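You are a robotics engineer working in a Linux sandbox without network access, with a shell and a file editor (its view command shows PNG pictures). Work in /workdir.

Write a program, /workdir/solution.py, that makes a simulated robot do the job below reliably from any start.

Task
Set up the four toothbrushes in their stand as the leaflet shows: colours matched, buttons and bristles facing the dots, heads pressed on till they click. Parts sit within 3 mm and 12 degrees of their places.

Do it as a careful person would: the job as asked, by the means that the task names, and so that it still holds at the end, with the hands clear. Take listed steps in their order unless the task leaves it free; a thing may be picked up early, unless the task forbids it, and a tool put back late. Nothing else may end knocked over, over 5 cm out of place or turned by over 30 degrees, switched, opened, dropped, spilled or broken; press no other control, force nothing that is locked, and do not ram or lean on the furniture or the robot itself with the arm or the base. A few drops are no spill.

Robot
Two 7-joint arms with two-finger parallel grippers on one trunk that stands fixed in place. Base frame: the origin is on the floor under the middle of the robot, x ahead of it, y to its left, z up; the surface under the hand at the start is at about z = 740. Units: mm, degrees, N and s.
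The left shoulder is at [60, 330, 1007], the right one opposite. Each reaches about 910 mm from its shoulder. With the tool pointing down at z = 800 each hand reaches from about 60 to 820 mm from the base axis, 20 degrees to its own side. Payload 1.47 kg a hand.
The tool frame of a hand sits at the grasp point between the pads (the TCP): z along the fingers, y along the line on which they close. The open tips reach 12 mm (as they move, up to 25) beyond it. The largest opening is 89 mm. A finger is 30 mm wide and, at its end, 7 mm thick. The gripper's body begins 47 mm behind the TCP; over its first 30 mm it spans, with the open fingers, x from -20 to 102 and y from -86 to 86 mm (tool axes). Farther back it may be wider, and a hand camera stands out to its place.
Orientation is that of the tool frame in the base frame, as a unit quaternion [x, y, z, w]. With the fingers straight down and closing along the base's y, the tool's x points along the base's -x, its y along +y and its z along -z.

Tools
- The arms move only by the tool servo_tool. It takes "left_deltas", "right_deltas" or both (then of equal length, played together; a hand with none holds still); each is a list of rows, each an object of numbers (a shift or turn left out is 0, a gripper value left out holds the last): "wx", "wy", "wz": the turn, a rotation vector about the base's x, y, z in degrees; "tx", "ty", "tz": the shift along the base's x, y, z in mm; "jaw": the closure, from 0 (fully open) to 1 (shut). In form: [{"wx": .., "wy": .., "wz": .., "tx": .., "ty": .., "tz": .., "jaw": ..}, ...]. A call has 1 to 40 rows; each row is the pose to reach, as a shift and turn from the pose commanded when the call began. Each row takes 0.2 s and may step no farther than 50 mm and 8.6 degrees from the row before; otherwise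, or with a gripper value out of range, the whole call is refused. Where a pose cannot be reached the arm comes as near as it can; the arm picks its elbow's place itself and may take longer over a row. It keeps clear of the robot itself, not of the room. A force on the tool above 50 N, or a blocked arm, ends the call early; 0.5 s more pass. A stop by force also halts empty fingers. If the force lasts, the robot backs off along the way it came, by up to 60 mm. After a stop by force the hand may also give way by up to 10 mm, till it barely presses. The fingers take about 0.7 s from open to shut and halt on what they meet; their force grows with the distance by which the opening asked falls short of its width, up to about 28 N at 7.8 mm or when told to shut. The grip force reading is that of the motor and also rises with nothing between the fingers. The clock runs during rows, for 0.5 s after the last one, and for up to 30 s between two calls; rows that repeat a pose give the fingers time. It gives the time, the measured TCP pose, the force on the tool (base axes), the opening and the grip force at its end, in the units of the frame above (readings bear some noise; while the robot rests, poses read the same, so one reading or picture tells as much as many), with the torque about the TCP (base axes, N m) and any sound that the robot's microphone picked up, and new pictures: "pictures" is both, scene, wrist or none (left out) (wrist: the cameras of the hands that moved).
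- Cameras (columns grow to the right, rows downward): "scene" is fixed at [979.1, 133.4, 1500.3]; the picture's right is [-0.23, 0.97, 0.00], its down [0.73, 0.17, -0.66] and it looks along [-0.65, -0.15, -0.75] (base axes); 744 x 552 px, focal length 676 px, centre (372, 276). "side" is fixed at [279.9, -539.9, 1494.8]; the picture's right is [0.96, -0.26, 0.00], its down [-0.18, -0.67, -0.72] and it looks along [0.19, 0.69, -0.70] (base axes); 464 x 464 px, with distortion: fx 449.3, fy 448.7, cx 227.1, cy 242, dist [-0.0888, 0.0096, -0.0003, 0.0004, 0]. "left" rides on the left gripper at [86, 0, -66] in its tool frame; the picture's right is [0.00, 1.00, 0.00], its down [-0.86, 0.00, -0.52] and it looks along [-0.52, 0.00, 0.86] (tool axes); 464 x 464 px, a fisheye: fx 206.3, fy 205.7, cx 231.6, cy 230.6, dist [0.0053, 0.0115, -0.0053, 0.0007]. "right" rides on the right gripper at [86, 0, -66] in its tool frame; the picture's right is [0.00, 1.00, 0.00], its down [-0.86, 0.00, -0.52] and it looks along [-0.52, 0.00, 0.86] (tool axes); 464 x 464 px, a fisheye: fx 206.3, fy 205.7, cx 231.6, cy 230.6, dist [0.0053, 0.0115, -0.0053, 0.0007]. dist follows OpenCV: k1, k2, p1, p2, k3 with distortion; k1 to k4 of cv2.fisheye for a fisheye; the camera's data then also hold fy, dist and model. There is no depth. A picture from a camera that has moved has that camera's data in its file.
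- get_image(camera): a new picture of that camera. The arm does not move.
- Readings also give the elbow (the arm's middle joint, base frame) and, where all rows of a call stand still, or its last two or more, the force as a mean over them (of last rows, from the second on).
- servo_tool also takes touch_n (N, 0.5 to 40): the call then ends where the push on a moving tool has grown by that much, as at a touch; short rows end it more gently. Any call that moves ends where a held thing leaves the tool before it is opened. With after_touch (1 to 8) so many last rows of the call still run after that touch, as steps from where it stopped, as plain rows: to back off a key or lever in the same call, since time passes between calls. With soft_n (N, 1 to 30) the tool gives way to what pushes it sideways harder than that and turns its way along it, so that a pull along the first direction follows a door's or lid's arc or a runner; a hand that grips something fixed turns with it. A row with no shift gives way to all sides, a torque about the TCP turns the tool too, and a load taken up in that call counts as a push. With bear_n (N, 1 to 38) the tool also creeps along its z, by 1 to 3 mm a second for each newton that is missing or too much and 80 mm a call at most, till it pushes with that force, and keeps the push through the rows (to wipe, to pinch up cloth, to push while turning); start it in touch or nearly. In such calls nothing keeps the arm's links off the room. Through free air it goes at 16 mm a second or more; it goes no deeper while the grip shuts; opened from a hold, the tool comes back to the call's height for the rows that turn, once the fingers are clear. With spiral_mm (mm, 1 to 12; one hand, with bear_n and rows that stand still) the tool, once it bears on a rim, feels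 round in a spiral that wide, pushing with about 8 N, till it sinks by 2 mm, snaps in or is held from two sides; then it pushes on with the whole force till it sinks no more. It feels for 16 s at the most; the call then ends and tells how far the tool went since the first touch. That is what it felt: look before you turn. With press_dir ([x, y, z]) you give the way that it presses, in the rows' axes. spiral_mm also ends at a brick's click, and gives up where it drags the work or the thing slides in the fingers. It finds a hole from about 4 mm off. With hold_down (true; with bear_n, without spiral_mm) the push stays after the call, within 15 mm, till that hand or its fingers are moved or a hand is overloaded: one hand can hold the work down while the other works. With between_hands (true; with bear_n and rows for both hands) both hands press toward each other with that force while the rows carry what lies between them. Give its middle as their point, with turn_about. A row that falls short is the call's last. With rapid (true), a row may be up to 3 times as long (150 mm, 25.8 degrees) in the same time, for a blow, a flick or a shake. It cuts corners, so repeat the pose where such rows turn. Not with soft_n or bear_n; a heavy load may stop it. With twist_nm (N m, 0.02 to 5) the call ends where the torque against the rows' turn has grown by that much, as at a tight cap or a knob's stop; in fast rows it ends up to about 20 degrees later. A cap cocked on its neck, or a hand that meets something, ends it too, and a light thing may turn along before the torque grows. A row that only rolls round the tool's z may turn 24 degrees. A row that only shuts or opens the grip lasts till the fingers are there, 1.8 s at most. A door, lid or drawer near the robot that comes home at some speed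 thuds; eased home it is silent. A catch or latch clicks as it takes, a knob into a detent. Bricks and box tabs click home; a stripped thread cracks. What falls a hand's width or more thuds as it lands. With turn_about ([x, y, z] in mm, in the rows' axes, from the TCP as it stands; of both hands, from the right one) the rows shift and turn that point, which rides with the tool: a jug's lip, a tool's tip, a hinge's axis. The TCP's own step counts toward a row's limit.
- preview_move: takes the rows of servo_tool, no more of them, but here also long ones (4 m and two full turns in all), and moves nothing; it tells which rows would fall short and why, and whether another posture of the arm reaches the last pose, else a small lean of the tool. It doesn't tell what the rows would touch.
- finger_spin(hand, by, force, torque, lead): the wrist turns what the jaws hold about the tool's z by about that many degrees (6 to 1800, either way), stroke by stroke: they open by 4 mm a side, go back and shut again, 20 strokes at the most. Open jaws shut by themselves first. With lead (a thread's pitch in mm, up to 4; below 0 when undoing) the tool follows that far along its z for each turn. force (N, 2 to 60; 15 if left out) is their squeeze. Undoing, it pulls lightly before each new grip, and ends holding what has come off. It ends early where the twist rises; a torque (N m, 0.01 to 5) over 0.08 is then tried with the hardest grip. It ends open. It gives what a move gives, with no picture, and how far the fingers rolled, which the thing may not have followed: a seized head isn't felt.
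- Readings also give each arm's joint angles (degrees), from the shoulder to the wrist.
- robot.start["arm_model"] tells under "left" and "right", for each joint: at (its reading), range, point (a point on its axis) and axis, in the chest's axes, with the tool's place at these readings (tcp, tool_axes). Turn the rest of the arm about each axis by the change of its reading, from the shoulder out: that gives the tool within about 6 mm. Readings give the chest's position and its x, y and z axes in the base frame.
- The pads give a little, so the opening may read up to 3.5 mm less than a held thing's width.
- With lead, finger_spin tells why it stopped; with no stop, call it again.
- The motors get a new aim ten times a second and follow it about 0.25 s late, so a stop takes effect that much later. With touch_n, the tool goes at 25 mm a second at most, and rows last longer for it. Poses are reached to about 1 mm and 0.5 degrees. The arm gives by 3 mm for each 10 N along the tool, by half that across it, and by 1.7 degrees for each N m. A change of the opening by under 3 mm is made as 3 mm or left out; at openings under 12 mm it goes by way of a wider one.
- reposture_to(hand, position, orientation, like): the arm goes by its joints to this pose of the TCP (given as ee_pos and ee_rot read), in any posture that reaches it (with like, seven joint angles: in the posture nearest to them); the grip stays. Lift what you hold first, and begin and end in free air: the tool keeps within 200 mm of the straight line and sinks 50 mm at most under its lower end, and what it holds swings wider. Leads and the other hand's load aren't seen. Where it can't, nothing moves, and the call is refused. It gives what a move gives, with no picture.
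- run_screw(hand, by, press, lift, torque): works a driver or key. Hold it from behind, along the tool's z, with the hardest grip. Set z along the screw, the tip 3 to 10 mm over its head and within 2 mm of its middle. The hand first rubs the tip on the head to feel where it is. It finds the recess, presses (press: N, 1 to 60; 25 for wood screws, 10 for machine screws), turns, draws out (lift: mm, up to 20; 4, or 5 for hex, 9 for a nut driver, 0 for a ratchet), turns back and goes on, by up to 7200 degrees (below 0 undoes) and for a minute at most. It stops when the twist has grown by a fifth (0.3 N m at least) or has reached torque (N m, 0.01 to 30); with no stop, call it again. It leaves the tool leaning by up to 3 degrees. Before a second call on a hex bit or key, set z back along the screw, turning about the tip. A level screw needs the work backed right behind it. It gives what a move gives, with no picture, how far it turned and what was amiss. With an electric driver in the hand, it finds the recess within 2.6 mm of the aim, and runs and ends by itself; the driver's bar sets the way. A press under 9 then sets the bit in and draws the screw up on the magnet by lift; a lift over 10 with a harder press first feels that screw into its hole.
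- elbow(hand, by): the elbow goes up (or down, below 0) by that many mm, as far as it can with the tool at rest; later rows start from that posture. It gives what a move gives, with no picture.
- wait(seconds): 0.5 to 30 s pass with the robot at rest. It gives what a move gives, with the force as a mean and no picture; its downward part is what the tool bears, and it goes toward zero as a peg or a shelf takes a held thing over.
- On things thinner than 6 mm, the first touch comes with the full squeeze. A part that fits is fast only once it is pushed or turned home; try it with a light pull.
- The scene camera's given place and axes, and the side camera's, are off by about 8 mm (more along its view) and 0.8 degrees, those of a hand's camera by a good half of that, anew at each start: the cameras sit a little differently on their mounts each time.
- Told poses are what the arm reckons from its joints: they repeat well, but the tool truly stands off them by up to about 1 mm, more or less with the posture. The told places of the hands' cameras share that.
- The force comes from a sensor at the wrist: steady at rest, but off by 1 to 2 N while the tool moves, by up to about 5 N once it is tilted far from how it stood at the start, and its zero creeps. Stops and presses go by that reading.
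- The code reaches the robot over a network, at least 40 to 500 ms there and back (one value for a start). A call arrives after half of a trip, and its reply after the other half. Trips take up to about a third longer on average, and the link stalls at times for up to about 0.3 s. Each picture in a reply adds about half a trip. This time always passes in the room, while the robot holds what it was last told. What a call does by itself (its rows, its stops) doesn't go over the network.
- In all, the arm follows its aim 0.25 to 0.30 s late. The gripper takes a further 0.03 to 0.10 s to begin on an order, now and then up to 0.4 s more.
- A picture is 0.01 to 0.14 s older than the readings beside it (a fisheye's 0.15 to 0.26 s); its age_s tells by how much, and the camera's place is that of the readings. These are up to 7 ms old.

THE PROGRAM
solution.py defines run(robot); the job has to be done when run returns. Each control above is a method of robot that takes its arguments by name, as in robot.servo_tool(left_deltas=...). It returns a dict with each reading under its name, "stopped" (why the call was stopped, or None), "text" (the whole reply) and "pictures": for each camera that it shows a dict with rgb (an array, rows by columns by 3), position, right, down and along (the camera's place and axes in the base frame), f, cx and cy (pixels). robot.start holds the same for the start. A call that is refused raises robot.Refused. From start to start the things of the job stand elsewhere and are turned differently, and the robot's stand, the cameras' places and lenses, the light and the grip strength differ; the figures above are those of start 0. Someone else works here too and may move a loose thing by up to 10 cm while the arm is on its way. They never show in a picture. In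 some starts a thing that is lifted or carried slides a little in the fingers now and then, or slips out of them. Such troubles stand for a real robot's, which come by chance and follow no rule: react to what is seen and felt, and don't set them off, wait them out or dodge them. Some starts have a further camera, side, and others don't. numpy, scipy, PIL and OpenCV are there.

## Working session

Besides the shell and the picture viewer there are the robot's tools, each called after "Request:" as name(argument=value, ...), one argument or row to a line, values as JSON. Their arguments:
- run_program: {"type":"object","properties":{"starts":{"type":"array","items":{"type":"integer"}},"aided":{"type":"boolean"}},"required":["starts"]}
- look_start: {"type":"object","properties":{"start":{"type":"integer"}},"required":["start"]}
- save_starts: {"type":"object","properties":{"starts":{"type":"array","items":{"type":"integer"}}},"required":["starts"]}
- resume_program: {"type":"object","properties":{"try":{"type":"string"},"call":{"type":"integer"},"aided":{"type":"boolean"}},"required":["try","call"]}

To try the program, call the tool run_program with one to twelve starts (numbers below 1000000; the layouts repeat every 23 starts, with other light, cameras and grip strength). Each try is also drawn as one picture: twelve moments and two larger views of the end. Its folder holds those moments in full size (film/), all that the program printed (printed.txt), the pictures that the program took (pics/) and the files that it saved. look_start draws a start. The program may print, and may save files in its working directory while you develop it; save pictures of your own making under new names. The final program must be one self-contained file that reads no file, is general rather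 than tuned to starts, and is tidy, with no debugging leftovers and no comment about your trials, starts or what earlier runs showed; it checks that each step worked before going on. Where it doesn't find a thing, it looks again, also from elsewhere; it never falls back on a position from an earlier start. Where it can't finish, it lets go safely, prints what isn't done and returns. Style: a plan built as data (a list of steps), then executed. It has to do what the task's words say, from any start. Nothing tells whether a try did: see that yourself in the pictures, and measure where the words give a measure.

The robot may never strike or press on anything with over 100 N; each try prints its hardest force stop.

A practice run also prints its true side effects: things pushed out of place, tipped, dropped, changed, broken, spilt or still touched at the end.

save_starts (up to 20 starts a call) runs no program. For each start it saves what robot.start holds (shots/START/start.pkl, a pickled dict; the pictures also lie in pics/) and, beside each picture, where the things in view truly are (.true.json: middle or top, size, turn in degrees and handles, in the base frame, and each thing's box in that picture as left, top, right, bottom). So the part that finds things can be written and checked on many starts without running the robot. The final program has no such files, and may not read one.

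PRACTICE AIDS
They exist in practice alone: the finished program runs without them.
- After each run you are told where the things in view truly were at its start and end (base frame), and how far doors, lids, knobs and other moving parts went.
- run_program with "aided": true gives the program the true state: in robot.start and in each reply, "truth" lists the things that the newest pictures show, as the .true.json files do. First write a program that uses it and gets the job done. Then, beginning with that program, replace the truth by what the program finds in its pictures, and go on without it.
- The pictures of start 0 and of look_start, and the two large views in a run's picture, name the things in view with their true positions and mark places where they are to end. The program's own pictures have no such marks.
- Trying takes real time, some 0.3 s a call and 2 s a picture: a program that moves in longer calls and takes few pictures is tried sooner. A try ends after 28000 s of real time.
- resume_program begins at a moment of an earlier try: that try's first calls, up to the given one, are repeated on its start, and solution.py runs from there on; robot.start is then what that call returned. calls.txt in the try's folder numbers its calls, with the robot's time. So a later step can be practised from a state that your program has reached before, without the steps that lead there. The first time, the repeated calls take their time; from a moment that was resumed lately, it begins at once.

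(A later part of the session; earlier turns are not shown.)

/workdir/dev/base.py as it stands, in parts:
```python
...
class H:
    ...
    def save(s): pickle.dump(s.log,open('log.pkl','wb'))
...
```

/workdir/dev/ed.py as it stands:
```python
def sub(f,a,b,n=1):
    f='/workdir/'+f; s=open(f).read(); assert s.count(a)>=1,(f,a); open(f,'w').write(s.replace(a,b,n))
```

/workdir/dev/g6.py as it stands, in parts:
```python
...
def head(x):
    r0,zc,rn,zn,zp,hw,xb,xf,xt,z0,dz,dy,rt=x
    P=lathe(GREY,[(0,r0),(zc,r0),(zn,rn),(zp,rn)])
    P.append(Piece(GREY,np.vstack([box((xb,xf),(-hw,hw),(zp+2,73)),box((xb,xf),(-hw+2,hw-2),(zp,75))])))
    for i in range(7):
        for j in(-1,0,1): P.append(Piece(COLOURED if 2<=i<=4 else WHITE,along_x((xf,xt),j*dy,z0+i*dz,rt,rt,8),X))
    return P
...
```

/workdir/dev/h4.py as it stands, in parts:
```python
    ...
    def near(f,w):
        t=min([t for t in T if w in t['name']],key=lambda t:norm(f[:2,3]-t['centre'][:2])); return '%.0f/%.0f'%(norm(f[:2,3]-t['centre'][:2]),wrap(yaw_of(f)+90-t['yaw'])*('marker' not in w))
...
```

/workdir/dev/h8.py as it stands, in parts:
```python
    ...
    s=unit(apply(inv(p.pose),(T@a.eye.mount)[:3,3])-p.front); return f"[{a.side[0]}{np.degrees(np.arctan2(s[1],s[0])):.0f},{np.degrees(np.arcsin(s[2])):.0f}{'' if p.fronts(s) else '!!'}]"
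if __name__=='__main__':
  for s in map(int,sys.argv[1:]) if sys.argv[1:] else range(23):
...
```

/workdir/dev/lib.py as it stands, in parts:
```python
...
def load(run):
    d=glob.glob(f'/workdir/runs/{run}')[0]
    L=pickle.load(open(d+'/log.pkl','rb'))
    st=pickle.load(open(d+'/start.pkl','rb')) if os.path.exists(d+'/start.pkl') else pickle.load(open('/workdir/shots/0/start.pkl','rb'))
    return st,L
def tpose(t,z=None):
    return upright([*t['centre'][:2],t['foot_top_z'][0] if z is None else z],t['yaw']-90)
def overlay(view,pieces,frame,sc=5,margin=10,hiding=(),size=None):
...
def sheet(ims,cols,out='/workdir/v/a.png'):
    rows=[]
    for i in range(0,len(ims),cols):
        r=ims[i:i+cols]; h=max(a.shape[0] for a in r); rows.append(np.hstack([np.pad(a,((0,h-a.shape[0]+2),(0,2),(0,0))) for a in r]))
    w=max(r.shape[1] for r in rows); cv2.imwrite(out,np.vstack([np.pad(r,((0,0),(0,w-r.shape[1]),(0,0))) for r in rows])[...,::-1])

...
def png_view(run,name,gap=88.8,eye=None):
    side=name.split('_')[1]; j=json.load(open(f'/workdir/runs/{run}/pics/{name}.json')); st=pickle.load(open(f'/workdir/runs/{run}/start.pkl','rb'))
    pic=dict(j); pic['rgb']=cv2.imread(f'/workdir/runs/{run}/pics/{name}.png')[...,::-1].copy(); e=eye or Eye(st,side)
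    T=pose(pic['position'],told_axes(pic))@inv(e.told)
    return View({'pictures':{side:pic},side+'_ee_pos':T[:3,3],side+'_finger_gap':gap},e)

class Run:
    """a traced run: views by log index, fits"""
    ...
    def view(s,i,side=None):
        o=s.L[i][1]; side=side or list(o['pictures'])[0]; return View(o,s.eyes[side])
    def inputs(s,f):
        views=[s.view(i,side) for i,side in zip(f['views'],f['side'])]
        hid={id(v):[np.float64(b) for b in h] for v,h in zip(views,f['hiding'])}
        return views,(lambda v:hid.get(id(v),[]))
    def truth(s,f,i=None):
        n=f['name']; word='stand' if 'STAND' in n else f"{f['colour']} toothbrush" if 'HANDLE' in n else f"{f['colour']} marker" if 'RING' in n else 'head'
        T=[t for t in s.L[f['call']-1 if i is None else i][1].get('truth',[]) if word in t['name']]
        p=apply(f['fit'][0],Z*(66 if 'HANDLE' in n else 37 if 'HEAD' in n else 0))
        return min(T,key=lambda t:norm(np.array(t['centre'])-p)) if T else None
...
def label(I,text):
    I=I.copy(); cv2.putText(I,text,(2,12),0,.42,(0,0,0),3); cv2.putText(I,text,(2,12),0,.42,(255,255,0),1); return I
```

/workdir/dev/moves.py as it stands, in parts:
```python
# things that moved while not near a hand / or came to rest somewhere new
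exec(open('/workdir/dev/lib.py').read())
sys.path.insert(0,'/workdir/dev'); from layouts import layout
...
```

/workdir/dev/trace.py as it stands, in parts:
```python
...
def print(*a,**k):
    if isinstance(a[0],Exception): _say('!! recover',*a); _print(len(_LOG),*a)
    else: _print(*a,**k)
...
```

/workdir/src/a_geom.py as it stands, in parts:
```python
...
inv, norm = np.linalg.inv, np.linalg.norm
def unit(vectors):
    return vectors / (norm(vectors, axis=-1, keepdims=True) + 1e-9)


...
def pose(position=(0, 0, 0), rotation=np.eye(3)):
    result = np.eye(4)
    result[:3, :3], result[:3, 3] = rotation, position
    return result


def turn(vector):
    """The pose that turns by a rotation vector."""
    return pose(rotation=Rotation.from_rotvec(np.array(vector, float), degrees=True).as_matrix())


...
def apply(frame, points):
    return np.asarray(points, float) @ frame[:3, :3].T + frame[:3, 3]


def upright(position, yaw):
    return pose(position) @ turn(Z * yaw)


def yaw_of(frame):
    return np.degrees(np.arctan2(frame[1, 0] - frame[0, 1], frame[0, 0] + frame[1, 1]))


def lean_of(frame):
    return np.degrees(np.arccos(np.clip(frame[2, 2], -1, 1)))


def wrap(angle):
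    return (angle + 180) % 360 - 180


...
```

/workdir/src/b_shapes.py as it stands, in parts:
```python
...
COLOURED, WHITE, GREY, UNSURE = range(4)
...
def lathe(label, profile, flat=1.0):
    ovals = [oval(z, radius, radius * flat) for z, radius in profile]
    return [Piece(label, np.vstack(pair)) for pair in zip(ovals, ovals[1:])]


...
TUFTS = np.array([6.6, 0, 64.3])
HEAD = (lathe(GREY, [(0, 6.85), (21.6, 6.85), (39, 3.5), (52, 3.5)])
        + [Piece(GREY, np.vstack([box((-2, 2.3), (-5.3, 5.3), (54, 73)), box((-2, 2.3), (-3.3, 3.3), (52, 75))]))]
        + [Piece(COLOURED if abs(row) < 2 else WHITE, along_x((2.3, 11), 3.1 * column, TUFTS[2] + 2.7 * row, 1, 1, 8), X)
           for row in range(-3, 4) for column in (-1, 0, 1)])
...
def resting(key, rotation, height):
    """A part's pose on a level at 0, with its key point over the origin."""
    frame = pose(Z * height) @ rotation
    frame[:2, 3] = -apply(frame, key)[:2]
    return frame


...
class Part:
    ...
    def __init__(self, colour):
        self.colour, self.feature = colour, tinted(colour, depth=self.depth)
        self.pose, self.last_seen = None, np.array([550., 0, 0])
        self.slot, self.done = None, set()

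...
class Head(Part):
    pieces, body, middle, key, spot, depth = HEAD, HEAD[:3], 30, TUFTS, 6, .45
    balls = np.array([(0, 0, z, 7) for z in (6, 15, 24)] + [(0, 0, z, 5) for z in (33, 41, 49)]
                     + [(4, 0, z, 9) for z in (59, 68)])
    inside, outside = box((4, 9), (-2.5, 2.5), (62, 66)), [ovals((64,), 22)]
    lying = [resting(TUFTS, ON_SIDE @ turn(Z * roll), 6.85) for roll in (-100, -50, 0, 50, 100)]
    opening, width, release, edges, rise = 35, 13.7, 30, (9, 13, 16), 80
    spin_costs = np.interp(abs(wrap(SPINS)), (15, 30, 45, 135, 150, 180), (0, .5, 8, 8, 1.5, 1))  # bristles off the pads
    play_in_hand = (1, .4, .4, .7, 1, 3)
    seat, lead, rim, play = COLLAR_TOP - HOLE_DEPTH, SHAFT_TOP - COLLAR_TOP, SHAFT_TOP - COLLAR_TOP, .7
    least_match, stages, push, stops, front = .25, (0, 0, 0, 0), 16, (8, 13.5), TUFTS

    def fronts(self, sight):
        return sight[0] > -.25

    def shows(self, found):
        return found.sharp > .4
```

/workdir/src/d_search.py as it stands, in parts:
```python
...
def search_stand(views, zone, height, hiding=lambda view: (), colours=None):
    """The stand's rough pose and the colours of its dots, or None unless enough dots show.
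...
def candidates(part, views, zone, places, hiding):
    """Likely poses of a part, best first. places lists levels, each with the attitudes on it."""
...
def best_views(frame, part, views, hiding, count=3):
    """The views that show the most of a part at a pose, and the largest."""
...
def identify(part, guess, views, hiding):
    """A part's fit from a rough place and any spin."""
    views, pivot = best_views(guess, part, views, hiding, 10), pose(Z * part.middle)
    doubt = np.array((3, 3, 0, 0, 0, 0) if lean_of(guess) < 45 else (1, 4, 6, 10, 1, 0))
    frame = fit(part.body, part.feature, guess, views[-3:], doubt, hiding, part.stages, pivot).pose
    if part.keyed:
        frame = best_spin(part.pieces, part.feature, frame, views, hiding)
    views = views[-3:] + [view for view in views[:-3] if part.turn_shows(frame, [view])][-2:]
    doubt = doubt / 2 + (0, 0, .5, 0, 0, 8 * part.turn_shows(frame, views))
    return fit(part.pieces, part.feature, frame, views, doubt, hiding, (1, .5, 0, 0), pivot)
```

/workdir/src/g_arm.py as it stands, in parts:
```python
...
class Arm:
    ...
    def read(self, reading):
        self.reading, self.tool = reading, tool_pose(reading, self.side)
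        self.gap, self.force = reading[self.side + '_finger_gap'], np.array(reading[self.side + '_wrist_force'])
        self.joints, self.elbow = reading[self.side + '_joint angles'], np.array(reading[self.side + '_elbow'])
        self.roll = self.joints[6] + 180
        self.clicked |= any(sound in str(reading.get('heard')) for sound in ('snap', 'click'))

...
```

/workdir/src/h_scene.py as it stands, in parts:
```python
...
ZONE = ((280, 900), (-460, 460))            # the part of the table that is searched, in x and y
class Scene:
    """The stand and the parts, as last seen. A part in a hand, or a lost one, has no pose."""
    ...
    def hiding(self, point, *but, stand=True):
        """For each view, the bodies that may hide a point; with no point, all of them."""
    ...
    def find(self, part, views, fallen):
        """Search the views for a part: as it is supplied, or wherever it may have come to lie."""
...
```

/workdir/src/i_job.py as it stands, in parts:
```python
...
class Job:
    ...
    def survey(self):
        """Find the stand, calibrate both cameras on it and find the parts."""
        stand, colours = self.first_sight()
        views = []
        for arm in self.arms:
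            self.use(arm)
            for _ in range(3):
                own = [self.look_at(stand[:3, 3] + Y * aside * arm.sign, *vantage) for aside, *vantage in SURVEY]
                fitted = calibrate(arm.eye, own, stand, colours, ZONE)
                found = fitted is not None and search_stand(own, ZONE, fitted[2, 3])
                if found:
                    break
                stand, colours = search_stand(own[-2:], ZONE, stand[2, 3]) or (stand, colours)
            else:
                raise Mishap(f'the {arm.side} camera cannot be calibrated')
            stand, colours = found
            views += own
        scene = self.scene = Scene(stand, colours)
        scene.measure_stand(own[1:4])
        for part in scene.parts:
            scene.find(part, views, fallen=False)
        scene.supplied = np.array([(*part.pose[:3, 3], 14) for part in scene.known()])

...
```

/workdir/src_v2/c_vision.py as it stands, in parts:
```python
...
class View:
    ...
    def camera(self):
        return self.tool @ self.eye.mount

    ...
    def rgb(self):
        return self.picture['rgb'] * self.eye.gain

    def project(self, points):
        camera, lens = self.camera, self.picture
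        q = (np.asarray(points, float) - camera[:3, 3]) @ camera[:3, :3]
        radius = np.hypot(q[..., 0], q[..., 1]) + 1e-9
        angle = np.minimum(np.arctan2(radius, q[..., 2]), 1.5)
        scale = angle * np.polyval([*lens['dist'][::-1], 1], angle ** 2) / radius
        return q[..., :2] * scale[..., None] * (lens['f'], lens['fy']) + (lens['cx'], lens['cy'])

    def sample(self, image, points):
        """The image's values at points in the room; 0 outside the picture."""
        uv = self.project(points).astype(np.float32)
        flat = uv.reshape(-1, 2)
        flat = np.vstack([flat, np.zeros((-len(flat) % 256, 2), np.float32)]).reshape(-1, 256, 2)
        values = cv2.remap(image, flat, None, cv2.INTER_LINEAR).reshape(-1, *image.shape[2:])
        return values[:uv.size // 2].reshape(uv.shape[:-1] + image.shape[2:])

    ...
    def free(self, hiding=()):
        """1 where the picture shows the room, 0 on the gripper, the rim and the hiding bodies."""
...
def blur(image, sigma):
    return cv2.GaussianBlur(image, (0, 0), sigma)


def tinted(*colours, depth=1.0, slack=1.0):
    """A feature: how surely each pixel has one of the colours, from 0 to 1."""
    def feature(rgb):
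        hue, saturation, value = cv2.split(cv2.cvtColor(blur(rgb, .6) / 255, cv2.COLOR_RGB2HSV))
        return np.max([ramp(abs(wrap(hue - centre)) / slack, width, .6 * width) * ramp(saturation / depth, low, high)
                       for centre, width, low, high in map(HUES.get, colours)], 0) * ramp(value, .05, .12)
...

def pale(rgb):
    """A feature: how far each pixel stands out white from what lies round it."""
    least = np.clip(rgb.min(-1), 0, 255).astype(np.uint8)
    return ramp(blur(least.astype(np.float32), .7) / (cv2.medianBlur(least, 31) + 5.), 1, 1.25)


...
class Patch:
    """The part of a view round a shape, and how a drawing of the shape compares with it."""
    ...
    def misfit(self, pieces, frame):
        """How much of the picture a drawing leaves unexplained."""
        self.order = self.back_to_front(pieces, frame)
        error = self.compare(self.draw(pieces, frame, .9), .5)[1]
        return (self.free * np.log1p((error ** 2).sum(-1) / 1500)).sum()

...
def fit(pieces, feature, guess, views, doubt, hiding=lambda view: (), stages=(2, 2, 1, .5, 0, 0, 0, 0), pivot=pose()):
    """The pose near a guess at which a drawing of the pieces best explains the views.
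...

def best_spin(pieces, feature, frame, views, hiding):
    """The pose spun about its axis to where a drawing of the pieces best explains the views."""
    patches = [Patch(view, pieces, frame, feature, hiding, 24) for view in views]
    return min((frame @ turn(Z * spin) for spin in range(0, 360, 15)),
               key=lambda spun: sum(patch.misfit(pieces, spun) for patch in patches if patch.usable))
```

```bash
cd /workdir && cat > dev/sv.py <<'E'
# offline: survey part finding vs truth. usage: sv.py kinds run...
exec(open('/workdir/dev/lib.py').read())
sys.path.insert(0,'/workdir/dev'); from layouts import layout
def survey_inputs(R):
    f=[f for f in R.fits if f['who']=='measure_stand'][0]
    idx=[i for i in range(f['call']) if R.L[i][1].get('pictures')][1:]
    views=[R.view(i) for i in idx]
    T={}
    for w,o in R.L[:f['call']]:
        for t in o.get('truth') or []: T[(t['name'],tuple(t['centre']))]=t
    T=list(T.values())
    st=f['fit'][0]; cols=search_stand(views[-5:],ZONE,st[2,3])[1]
    return views,Scene(st,cols),T
def err(p,T):
    w=type(p).__name__.lower()
    c=[t for t in T if w in t['name'] and (w=='head' or p.colour in t['name'])]
    t=min(c,key=lambda t:norm(np.array(t['centre'][:2])-p.pose[:2,3]))
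    return norm(np.array(t['centre'][:2])-p.pose[:2,3]),wrap(yaw_of(p.pose)-t['yaw']+90)*p.keyed,t
if __name__=='__main__':
  for run in sys.argv[2:]:
    R=Run(run); views,sc,T=survey_inputs(R); out=''; t0=time.time()
    FS=[]; _id=identify
    def identify(*a): f=_id(*a); FS.append(f); return f
    for p in sc.parts:
        if type(p).__name__[:2] not in sys.argv[1]:
            w=type(p).__name__.lower(); c=[t for t in T if w in t['name'] and (w=='head' or p.colour in t['name'])]
            if w!='head': p.pose=tpose(c[0])
            continue
        n=len(FS)
        if sc.find(p,views,False):
            d,a,t=err(p,T); out+=' | %.1f %.0f m%.2f s%.2f'%(d,a,FS[-1].match,FS[-1].sharp)+('!' if d>3.5 or abs(a)>20 else '')+'+'*(len(FS)-n-1)
        else: out+=' | LOST '+' '.join('m%.2f'%f.match for f in FS[n:])
    identify=_id
    print(R.name,out,'%.0fs'%(time.time()-t0),flush=True)
E
(python3 dev/sv.py He 015_start{1,2,3,4,5,6} > v/s1.txt &  python3 dev/sv.py He 015_start{7,8,9,10,11,12} > v/s2.txt; wait); cat v/s1.txt v/s2.txt
```

```text
015_start1  | 1.6 0 m0.76 s0.80 | 2.2 -0 m0.66 s0.72 | 2.7 -1 m0.69 s0.64 | 2.0 10 m0.68 s0.64 6s
015_start2  | 1.9 -4 m0.70 s0.87 | 2.0 -3 m0.71 s0.85 | 1.2 -10 m0.69 s0.62 | 8.0 -93 m0.60 s0.45! 6s
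015_start3  | 2.3 2 m0.58 s0.75+ | 1.0 -4 m0.37 s0.77+ | 1.5 -2 m0.34 s0.86+ | LOST m0.00 m0.00 m0.00 m0.00 11s
015_start4  | 2.3 -3 m0.70 s0.73 | 2.3 -16 m0.47 s0.69 | 2.2 -1 m0.63 s0.72 | 2.4 -3 m0.72 s0.66 6s
015_start5  | 3.3 -5 m0.69 s0.79 | 3.6 2 m0.63 s0.77! | 2.2 -3 m0.64 s0.67 | 3.7 -23 m0.66 s0.63! 6s
015_start6  | 2.0 -1 m0.69 s0.76 | 6.4 72 m0.41 s0.60! | 2.3 -3 m0.62 s0.74 | 2.2 -1 m0.70 s0.70 6s
015_start7  | 1.6 -5 m0.79 s0.60 | 1.3 -1 m0.70 s0.70 | 1.8 0 m0.78 s0.57 | 1.8 0 m0.73 s0.65 6s
015_start8  | 2.3 -3 m0.62 s0.83 | 1.2 -2 m0.73 s0.68 | 1.5 -1 m0.65 s0.79 | 1.6 2 m0.71 s0.62 6s
015_start9  | 2.8 -22 m0.63 s0.72! | 3.0 -3 m0.70 s0.81 | 8.0 -87 m0.63 s0.44! | 2.1 9 m0.45 s0.56 6s
015_start10  | 2.7 -1 m0.75 s0.75 | 2.4 -2 m0.74 s0.76 | 2.2 8 m0.78 s0.66 | 2.7 -3 m0.81 s0.69 6s
015_start11  | 2.5 3 m0.74 s0.66 | 1.8 -2 m0.58 s0.78 | 2.1 -1 m0.62 s0.63 | 2.0 -2 m0.41 s0.69 6s
015_start12  | 2.0 -1 m0.69 s0.74 | 2.2 -2 m0.76 s0.75 | 1.8 -1 m0.58 s0.75 | 2.0 6 m0.69 s0.71 6s
```

```bash
cd /workdir && cat > dev/t1.py <<'E'
exec(open('/workdir/dev/sv.py').read().split("if __name__")[0])
ims=[]
for run in sys.argv[1:]:
    R=Run(run); views,sc,T=survey_inputs(R); print(R.name,{s:e.gain for s,e in R.eyes.items()})
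    H=Head('teal')
    for t in [t for t in T if 'head' in t['name']]:
        fr=tpose(t)@pose(-2*X); pt=apply(fr,TUFTS)
        vs=sorted([v for v in views if v.sample(v.free(),[pt])[0]>.9],key=lambda v:norm(v.camera[:3,3]-pt)/(1.3+unit(v.camera[:3,3]-pt)@fr[:3,0]))[:3]
        for v in vs:
            u=v.project(pt).round().astype(int); rgb=np.pad(v.rgb,((20,20),(20,20),(0,0)))[u[1]+6:u[1]+34,u[0]+6:u[0]+34]
            f=H.feature(rgb); I=np.vstack([np.clip(rgb,0,255),np.dstack([f*255]*3)]).astype(np.uint8)
            hsv=cv2.cvtColor(blur(rgb,.6)/255,cv2.COLOR_RGB2HSV)[13:16,13:16].reshape(-1,3); k=hsv[:,1].argmax()
            ims.append(label(cv2.resize(I,None,fx=4.5,fy=4.5,interpolation=cv2.INTER_CUBIC),'h%d s%.2f v%.2f'%tuple(hsv[k])))
sheet(ims,12)
E
python3 dev/t1.py 015_start3 015_start2 015_start6 015_start9
```

```text
015_start3 {'left': array([1.01, 1.  , 0.99], dtype=float32), 'right': array([0.96, 1.01, 1.03], dtype=float32)}
015_start2 {'left': array([0.98, 1.  , 1.02], dtype=float32), 'right': array([0.98, 1.  , 1.03], dtype=float32)}
015_start6 {'left': array([0.96, 1.  , 1.04], dtype=float32), 'right': array([0.97, 1.01, 1.02], dtype=float32)}
015_start9 {'left': array([1.01, 0.99, 1.  ], dtype=float32), 'right': array([1.01, 1.  , 1.  ], dtype=float32)}
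```

View /workdir/v/a.png

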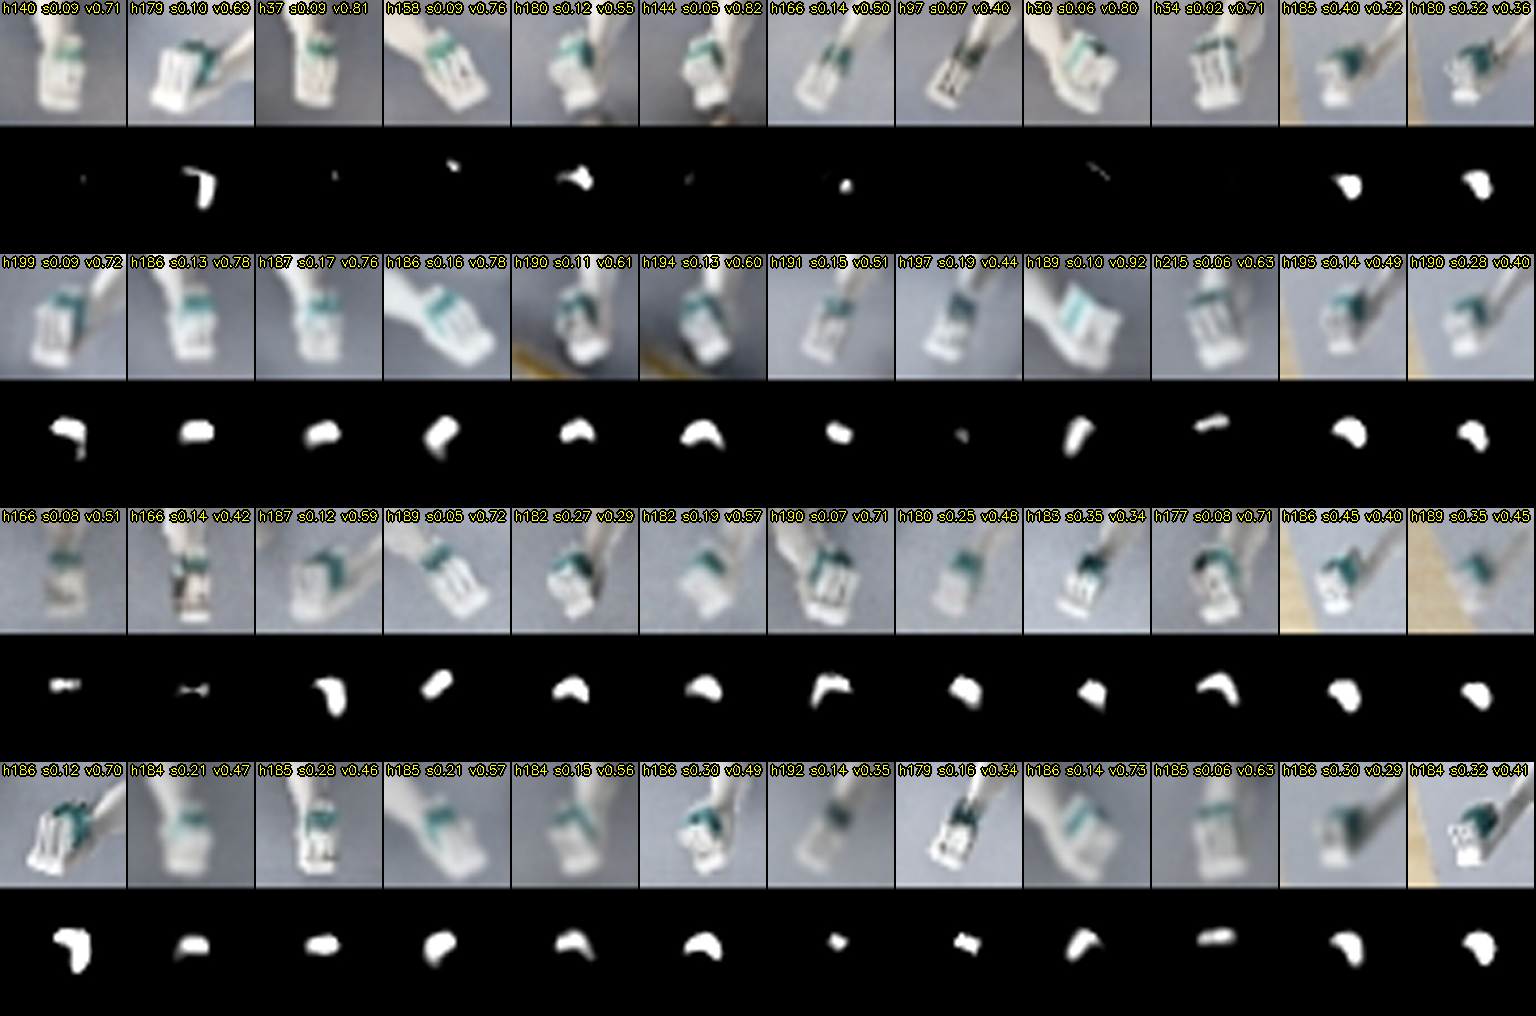

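```bash
cd /workdir && cp -r src src_v3 && cat > dev/e1.py <<'E'
exec(open('/workdir/dev/ed.py').read())
sub('src/c_vision.py','''def pale(rgb):''','''def bristled(rgb):
    """A feature: the teal of the tufts, judged against the whitest that is near."""
    white = blur(rgb * (rgb.min(-1, keepdims=True) / 255 + .05) ** 8, 4) + 1e-12
    return tinted('teal', depth=.45, slack=1.3)(rgb * white.mean(-1, keepdims=True) / white)


def pale(rgb):''')
sub('src/b_shapes.py','''        self.colour, self.feature = colour, tinted(colour, depth=self.depth)
''','''        self.colour, self.feature = colour, bristled if colour == 'teal' else tinted(colour, depth=self.depth)
''')
sub('src/c_vision.py','''def best_spin(pieces, feature, frame, views, hiding):
    """The pose spun about its axis to where a drawing of the pieces best explains the views."""
    patches = [Patch(view, pieces, frame, feature, hiding, 24) for view in views]
    return min((frame @ turn(Z * spin) for spin in range(0, 360, 15)),
               key=lambda spun: sum(patch.misfit(pieces, spun) for patch in patches if patch.usable))''','''def best_spin(part, frame, views, hiding, about=0 * X):
    """A part's pose, spun about its axis or one beside it to where it best explains the views."""
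    patches = [Patch(view, part.pieces, frame, part.feature, hiding, 24) for view in views]
    return min((frame @ pose(about) @ turn(Z * spin) @ pose(-about) for spin in range(0, 360, 15)),
               key=lambda spun: sum(patch.misfit(part.pieces, spun) for patch in patches if patch.usable))''')
sub('src/d_search.py','''    frame = fit(part.body, part.feature, guess, views[-3:], doubt, hiding, part.stages, pivot).pose
    if part.keyed:
        frame = best_spin(part.pieces, part.feature, frame, views, hiding)
''','''    if isinstance(part, Head) and lean_of(guess) < 45:
        guess = best_spin(part, guess, views, hiding, about=TUFTS)
    frame = fit(part.body, part.feature, guess, views[-3:], doubt, hiding, part.stages, pivot).pose
    if part.keyed:
        frame = best_spin(part, frame, views, hiding)
''')
E
python3 dev/e1.py; (python3 dev/sv.py He 015_start{1,2,3,4,5,6} > v/s1.txt &  python3 dev/sv.py He 015_start{7,8,9,10,11,12} > v/s2.txt; wait); cat v/s1.txt v/s2.txt
```

```text
015_start1  | 1.6 -0 m0.67 s0.80 | 2.2 -0 m0.61 s0.72 | 9.0 67 m0.35 s0.49! | 9.9 99 m0.27 s0.38! 11s
015_start2  | 1.9 -3 m0.62 s0.87 | 2.1 -3 m0.65 s0.85 | 12.2 129 m0.35 s0.32! | 9.5 69 m0.42 s0.53! 12s
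015_start3  | 10.8 160 m0.60 s0.33! | 7.0 52 m0.48 s0.57! | 1.0 -1 m0.50 s0.80 | 1.4 -2 m0.41 s0.86 11s
015_start4  | 2.2 -1 m0.67 s0.72 | 9.6 68 m0.38 s0.57! | 2.3 -1 m0.61 s0.73 | LOST m0.20 m0.00 12s
015_start5  | 3.3 -5 m0.64 s0.79 | 3.6 3 m0.60 s0.77! | 11.8 116 m0.28 s0.39!+ | LOST m0.22 m0.00 m0.00 17s
015_start6  | 2.0 -1 m0.63 s0.76+ | 2.3 -2 m0.62 s0.74+ | 11.8 124 m0.38 s0.39!+ | LOST m-0.10 m0.01 m0.00 m0.00 22s
015_start7  | 13.1 141 m0.58 s0.34! | 1.8 0 m0.80 s0.57 | 1.3 0 m0.67 s0.70 | 1.8 0 m0.71 s0.65 11s
015_start8  | 2.3 -4 m0.69 s0.83 | 1.4 -1 m0.68 s0.79 | 13.1 133 m0.45 s0.35! | 1.6 0 m0.75 s0.64 11s
015_start9  | 3.0 -3 m0.66 s0.81 | 2.7 -3 m0.71 s0.79 | 7.8 55 m0.37 s0.65! | 9.7 102 m0.48 s0.51! 11s
015_start10  | 2.6 -1 m0.76 s0.75 | 2.4 -2 m0.71 s0.77 | 12.1 138 m0.51 s0.37! | LOST m0.15 m0.02 m0.00 m0.00 16s
015_start11  | 1.7 -4 m0.73 s0.76 | 12.6 120 m0.47 s0.38! | 2.2 -2 m0.69 s0.69 | 2.2 -3 m0.76 s0.64 11s
015_start12  | 12.2 128 m0.41 s0.40! | 1.9 -2 m0.71 s0.74 | 1.8 -2 m0.60 s0.75 | 8.7 66 m0.51 s0.67! 11s
```

```bash
cd /workdir && cat > dev/e1.py <<'E'
exec(open('/workdir/dev/ed.py').read())
sub('src/d_search.py','''    if isinstance(part, Head) and lean_of(guess) < 45:
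        guess = best_spin(part, guess, views, hiding, about=TUFTS)
    frame = fit(part.body, part.feature, guess, views[-3:], doubt, hiding, part.stages, pivot).pose
''','''    frame = fit_body(part, guess, views[-3:], doubt, hiding)
''')
sub('src/c_vision.py','''def best_spin(part, frame, views, hiding, about=0 * X):
    """A part's pose, spun about its axis or one beside it to where it best explains the views."""
    patches = [Patch(view, part.pieces, frame, part.feature, hiding, 24) for view in views]
    return min((frame @ pose(about) @ turn(Z * spin) @ pose(-about) for spin in range(0, 360, 15)),''','''def fit_body(part, guess, views, doubt, hiding):
    """A part's place from a rough one, however it is spun."""
    feature = pale if isinstance(part, Head) else part.feature
    return fit(part.body, feature, guess, views, doubt, hiding, (3, 2, 2, 1, 0), pose(Z * part.middle)).pose


def best_spin(part, frame, views, hiding):
    """A part's pose, spun about its axis to where a drawing of it best explains the views."""
    patches = [Patch(view, part.pieces, frame, part.feature, hiding, 24) for view in views]
    return min((frame @ turn(Z * spin) for spin in range(0, 360, 15)),''')
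sub('src/b_shapes.py','HEAD, HEAD[:3], 30,','HEAD, lathe(COLOURED, STEM_PROFILE), 30,')
sub('src/b_shapes.py','HEAD = (lathe(GREY, [(0, 6.85), (21.6, 6.85), (39, 3.5), (52, 3.5)])','STEM_PROFILE = [(0, 6.85), (21.6, 6.85), (39, 3.5), (52, 3.5)]\nHEAD = (lathe(GREY, STEM_PROFILE)')
sub('src/c_vision.py','cv2.medianBlur(least, 31)','cv2.medianBlur(least, 51)')
E
python3 dev/e1.py; (python3 dev/sv.py He 015_start{1,2,3,4,5,6} > v/s1.txt &  python3 dev/sv.py He 015_start{7,8,9,10,11,12} > v/s2.txt; wait); cat v/s1.txt v/s2.txt
```

```text
015_start1  | 2.2 -0 m0.61 s0.72 | 1.6 0 m0.67 s0.80 | 2.2 -13 m0.69 s0.59 | 2.6 -3 m0.73 s0.60 7s
015_start2  | 1.9 -3 m0.62 s0.87 | 2.1 -2 m0.63 s0.85 | 7.9 -79 m0.55 s0.41! | 6.6 -82 m0.57 s0.46! 7s
015_start3  | 6.7 -74 m0.68 s0.41! | 3.4 -25 m0.54 s0.66! | 1.0 -1 m0.50 s0.80 | 1.4 -3 m0.41 s0.86 7s
015_start4  | 2.1 -6 m0.70 s0.66 | 2.2 -1 m0.67 s0.72 | 2.1 -15 m0.55 s0.68 | 2.3 -25 m0.58 s0.67! 7s
015_start5  | 3.3 -5 m0.64 s0.79 | 3.6 3 m0.60 s0.77! | 4.4 -38 m0.59 s0.58! | 2.7 -22 m0.56 s0.65! 7s
015_start6  | 4.9 -42 m0.65 s0.59! | 1.9 -3 m0.61 s0.75 | 2.3 -4 m0.62 s0.74 | 2.3 -1 m0.67 s0.71 7s
015_start7  | 1.4 -8 m0.76 s0.57 | 1.4 -13 m0.75 s0.60 | 1.3 -1 m0.67 s0.70 | 2.1 -10 m0.67 s0.62 7s
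015_start8  | 2.4 -4 m0.69 s0.83 | 1.7 -7 m0.68 s0.78 | 1.6 -15 m0.71 s0.67 | 1.4 -5 m0.76 s0.62 7s
015_start9  | 3.0 -4 m0.65 s0.81 | 2.7 -4 m0.70 s0.79 | 7.0 -82 m0.65 s0.47! | 3.3 -16 m0.70 s0.66 7s
015_start10  | 2.7 -1 m0.77 s0.75 | 2.4 -2 m0.71 s0.77 | 2.8 -27 m0.71 s0.63! | 2.3 -1 m0.77 s0.71 7s
015_start11  | 1.7 -2 m0.72 s0.76 | 2.4 -8 m0.72 s0.67 | 2.2 -6 m0.75 s0.63 | 2.0 -5 m0.66 s0.68 7s
015_start12  | 3.8 -30 m0.56 s0.69! | 1.9 -2 m0.70 s0.74 | 1.8 -2 m0.60 s0.75 | 1.7 -22 m0.66 s0.68! 7s
```

```bash
cd /workdir && cat > dev/t2.py <<'E'
exec(open('/workdir/dev/sv.py').read().split("if __name__")[0])
ims=[]
for run in sys.argv[1:]:
    R=Run(run); views,sc,T=survey_inputs(R)
    for p in sc.parts[:8]: p.pose=tpose([t for t in T if type(p).__name__.lower() in t['name'] and p.colour in t['name']][0])
    p=sc.parts[8]
    for score,g in candidates(p,views,ZONE,[(sc.board,[resting(p.key,pose(),0)])],sc.hiding(None,p,stand=False))[:4]:
        hid=sc.hiding(g[:3,3],p); p.pose=g; e0=err(p,T); f=identify(p,g,views,hid); p.pose=f.pose; e=err(p,T); p.pose=None
        print(R.name,'%.2f guess %.1f %.0f  -> %.1f %.0f'%(score,*e0[:2],*e[:2]))
        if abs(e[1])>60:
            for v in best_views(g,p,views,hid,3):
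                ims.append(overlay(v,HEAD,g,size=250)); ims.append(overlay(v,HEAD,f.pose,size=250))
sheet(ims,6)
E
python3 dev/t2.py 015_start3 015_start2 015_start9
```

```text
015_start3 0.44 guess 4.4 -72  -> 6.7 -74
015_start3 0.43 guess 3.4 -52  -> 3.5 -26
015_start3 0.39 guess 4.3 -52  -> 1.0 -1
015_start3 0.36 guess 4.0 -27  -> 1.4 -3
015_start2 0.61 guess 3.2 -24  -> 1.9 -3
015_start2 0.56 guess 1.9 -19  -> 2.1 -2
015_start2 0.44 guess 4.3 -59  -> 7.9 -78
015_start2 0.37 guess 4.6 -69  -> 6.6 -82
015_start9 0.59 guess 3.4 -18  -> 3.0 -4
015_start9 0.58 guess 4.1 -23  -> 2.7 -4
015_start9 0.41 guess 3.2 -73  -> 7.0 -82
015_start9 0.38 guess 0.4 -33  -> 3.4 -16
```

View /workdir/v/a.png

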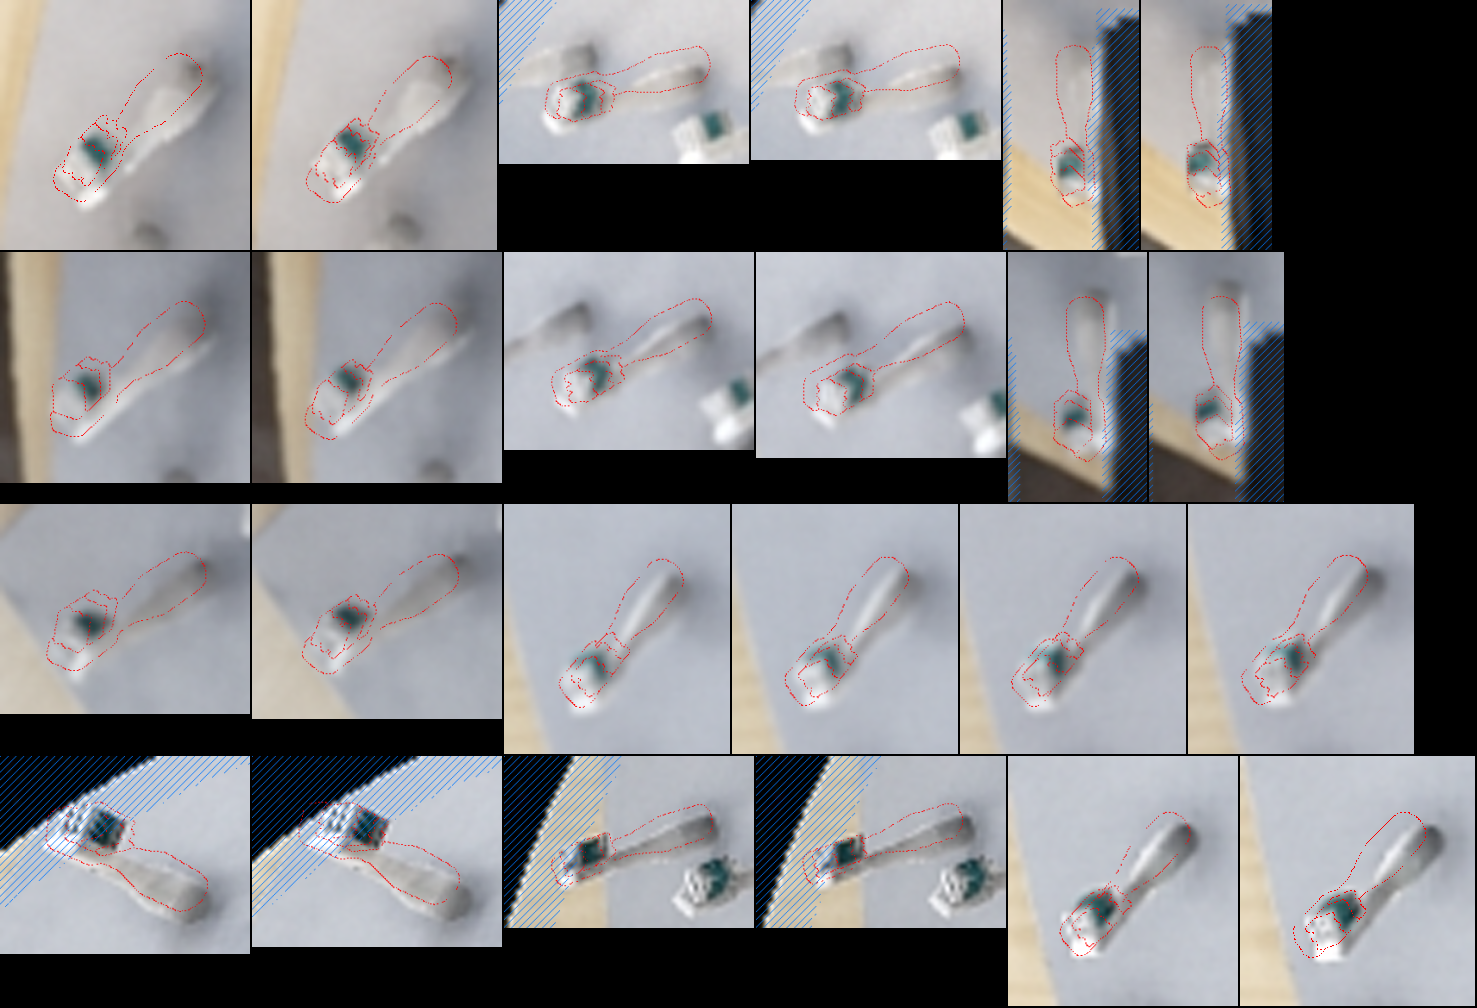

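```bash
cd /workdir && cat > dev/e1.py <<'E'
exec(open('/workdir/dev/ed.py').read())
s=open('/workdir/src/c_vision.py').read(); i=s.index('def fit_body'); open('/workdir/src/c_vision.py','w').write(s[:i]+'''def fit_body(part, guess, views, doubt, hiding):
    """A part's pose from a rough one, leaving its spin aside."""
    return fit(part.body, part.feature, guess, views, doubt, hiding, part.stages, pose(Z * part.middle)).pose


def best_spin(part, frame, views, hiding):
    """A part's pose, spun about its axis to where a drawing of it best explains the views."""
    patches = [Patch(view, part.pieces, frame, part.feature, hiding, 24) for view in views]
    return min((frame @ turn(Z * spin) for spin in range(0, 360, 15)),
               key=lambda spun: sum(patch.misfit(part.pieces, spun) for patch in patches if patch.usable))


def round_tufts(head, guess, views, hiding):
    """A standing head's pose from where its tufts are; its pale stem may be on any side of them."""
    fits = [fit(HEAD, head.feature, guess @ pose(TUFTS) @ turn(Z * spin) @ pose(-TUFTS), views,
                (2, 2, 0, 0, 0, 20), hiding, (1, 0, 0, 0, 0), pose(TUFTS)) for spin in range(0, 360, 40)]
    return max(fits, key=lambda found: found.sharp + found.match / 2).pose
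''')
sub('src/b_shapes.py','HEAD, lathe(COLOURED, STEM_PROFILE), 30,','HEAD, HEAD[:3], 30,')
sub('src/b_shapes.py','STEM_PROFILE = [(0, 6.85), (21.6, 6.85), (39, 3.5), (52, 3.5)]\nHEAD = (lathe(GREY, STEM_PROFILE)','HEAD = (lathe(GREY, [(0, 6.85), (21.6, 6.85), (39, 3.5), (52, 3.5)])')
sub('src/d_search.py','''    frame = fit_body(part, guess, views[-3:], doubt, hiding)
    if part.keyed:
        frame = best_spin(part, frame, views, hiding)
''','''    if isinstance(part, Head) and lean_of(guess) < 45:
        frame = round_tufts(part, guess, views[-4:], hiding)
    else:
        frame = fit_body(part, guess, views[-3:], doubt, hiding)
        frame = best_spin(part, frame, views, hiding) if part.keyed else frame
''')
E
python3 dev/e1.py; (python3 dev/sv.py He 015_start{1,2,3,4,5,6} > v/s1.txt &  python3 dev/sv.py He 015_start{7,8,9,10,11,12} > v/s2.txt; wait); cat v/s1.txt v/s2.txt
```

```text
015_start1  | 2.2 -0 m0.61 s0.72 | 1.6 0 m0.67 s0.80 | 2.2 1 m0.76 s0.61 | 2.7 -1 m0.74 s0.60 8s
015_start2  | 1.9 -3 m0.62 s0.87 | 2.1 -2 m0.63 s0.85 | 2.7 -2 m0.66 s0.67 | 1.7 -7 m0.66 s0.67 9s
015_start3  | 2.9 -1 m0.76 s0.68 | 2.4 -1 m0.58 s0.75 | 1.1 -0 m0.50 s0.80 | 1.4 -2 m0.41 s0.86 8s
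015_start4  | 2.6 -1 m0.76 s0.65 | 2.2 0 m0.67 s0.72 | 2.4 -1 m0.60 s0.73 | 2.6 1 m0.72 s0.74 8s
015_start5  | 3.3 -4 m0.64 s0.79 | 3.6 2 m0.60 s0.77! | 4.5 -0 m0.70 s0.62! | 2.4 -1 m0.62 s0.67 9s
015_start6  | 2.8 -3 m0.74 s0.72 | 2.0 -2 m0.63 s0.75 | 2.3 -2 m0.62 s0.74 | 2.2 -1 m0.67 s0.71 8s
015_start7  | 1.8 3 m0.81 s0.57 | 1.2 -0 m0.80 s0.62 | 1.3 -0 m0.67 s0.70 | 1.8 -1 m0.71 s0.65 8s
015_start8  | 2.3 -3 m0.69 s0.83 | 1.4 -1 m0.68 s0.79 | 1.4 0 m0.74 s0.69 | 1.4 -3 m0.76 s0.62 9s
015_start9  | 3.0 -3 m0.65 s0.81 | 2.6 -3 m0.71 s0.79 | 2.2 3 m0.67 s0.73 | 3.2 -3 m0.70 s0.66 9s
015_start10  | 2.7 -1 m0.77 s0.75 | 2.4 -3 m0.71 s0.77 | 2.7 -3 m0.81 s0.69 | 2.3 2 m0.78 s0.71 9s
015_start11  | 1.7 -3 m0.72 s0.76 | 2.5 2 m0.73 s0.66 | 2.2 -5 m0.75 s0.63 | 2.2 -3 m0.69 s0.68 9s
015_start12  | 2.2 -1 m0.76 s0.75 | 1.9 -2 m0.70 s0.74 | 1.9 -1 m0.60 s0.75 | 1.8 -2 m0.72 s0.71 9s
```

```bash
cd /workdir && cat > dev/t3.py <<'E'
# heads: refit from truth with the current feature; match/sharp/yaw error by sight direction
exec(open('/workdir/dev/lib.py').read())
rows=[]
for run in sys.argv[2:]:
    R=Run(run); H=Head('teal'); seen=set()
    for f in R.fits:
        if f['name']!='HEAD' or f['who'] not in('measure','measure_head') or len(f['views'])>1 or f['views'][0] in seen: continue
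        seen.add(f['views'][0]); t=R.truth(f)
        if not t: continue
        tp=tpose(t)@pose(-2*X); views,hid=R.inputs(f); v=views[0]
        there=norm(tp[:2,3]-f['fit'][0][:2,3])<12 and t['tilt']<3
        g=upright(np.r_[tp[:2,3]+np.random.randn(2),f['guess'][2,3]],yaw_of(tp)+5*np.random.randn()) if there else f['guess']
        s=unit(apply(inv(g),v.camera[:3,3])-TUFTS); free=v.sample(v.free(hid(v)),apply(g,[TUFTS]))[0]
        r=fit(HEAD,H.feature,g,views,(1.5,1.5,.7,.5,.5,6),hid,(1,.5,0,0,0,0))
        rows.append((there,s[0],s[2],free,r.match,r.sharp,wrap(yaw_of(r.pose)-yaw_of(tp)),norm(v.camera[:3,3]-apply(g,TUFTS)),f['who']=='measure_head',int(R.name.split('start')[1]),f['call']))
np.save(sys.argv[1],np.array(rows))
E
(python3 dev/t3.py v/a.npy 015_start{1,2,3,4,5,6} &  python3 dev/t3.py v/b.npy 015_start{7,8,9,10,11,12}; wait); python3 -c "
import numpy as np; np.set_printoptions(precision=2,suppress=True,linewidth=200)
A=np.vstack([np.load('v/a.npy'),np.load('v/b.npy')]); print(len(A))
T=A[(A[:,0]==1)&(A[:,3]>.9)]
for lo,hi in((-1,-.5),(-.5,-.25),(-.25,0),(0,.15),(.15,.3),(.3,.45),(.45,.6),(.6,1)):
    B=T[(T[:,1]>=lo)&(T[:,1]<hi)]
    if len(B): print(lo,hi,len(B),'match',np.percentile(B[:,4],[0,10,50]),'sharp',np.percentile(B[:,5],[0,10,50]),'yaw',np.percentile(abs(B[:,6]),[50,90,100]),'dist',np.percentile(B[:,7],[10,90]))
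N=A[A[:,0]==0]; print('absent',len(N),'match',np.percentile(N[:,4],[50,90,100]),'sharp',np.percentile(N[:,5],[50,90,100])); print(T[(T[:,1]>.3)&(T[:,4]<.35)])
print('hidden',(A[:,3]<.9).sum())"
```

```text
413
-1 -0.5 42 match [-0.03  0.    0.22] sharp [0.27 0.38 0.79] yaw [2.15 4.89 8.09] dist [140.14 154.29]
-0.5 -0.25 25 match [-0.06  0.    0.36] sharp [0.46 0.61 0.74] yaw [3.72 5.68 8.29] dist [143.   158.13]
-0.25 0 13 match [-0.25 -0.19  0.05] sharp [0.48 0.5  0.61] yaw [ 3.73 12.41 13.2 ] dist [142.26 154.34]
0 0.15 3 match [0.   0.17 0.85] sharp [0.35 0.45 0.84] yaw [0.31 2.49 3.03] dist [145.69 167.56]
0.15 0.3 12 match [-0.06  0.02  0.58] sharp [0.5  0.61 0.8 ] yaw [ 1.01  4.16 13.23] dist [134.52 148.51]
0.3 0.45 28 match [-0.03  0.57  0.8 ] sharp [0.65 0.68 0.79] yaw [1.   2.9  8.84] dist [135.18 153.29]
0.45 0.6 124 match [-0.25  0.6   0.73] sharp [0.53 0.7  0.76] yaw [ 1.12  3.84 16.57] dist [134.77 153.3 ]
0.6 1 50 match [-0.12  0.58  0.8 ] sharp [0.56 0.66 0.75] yaw [ 2.05  7.48 11.24] dist [135.72 165.18]
absent 31 match [0.   0.75 0.87] sharp [0.54 0.85 0.95]
[[  1.     0.58   0.74   1.    -0.25   0.56   1.78 165.32   0.     1.   207.  ]
 [  1.     0.42   0.9    1.    -0.03   0.67  -8.84 142.01   0.     1.   323.  ]
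 [  1.     0.63   0.76   1.    -0.09   0.56 -11.24 159.9    0.     2.   360.  ]
 [  1.     0.63   0.73   1.    -0.12   0.66  -9.91 163.9    0.     2.   368.  ]
 [  1.     0.55   0.75   1.    -0.09   0.53  -1.55 160.76   0.     2.   369.  ]
 [  1.     0.52   0.85   1.    -0.18   0.54  -3.82 143.73   0.     3.   706.  ]
 [  1.     0.49   0.86   1.     0.34   0.73 -16.57 139.74   1.     6.   224.  ]]
hidden 86
```

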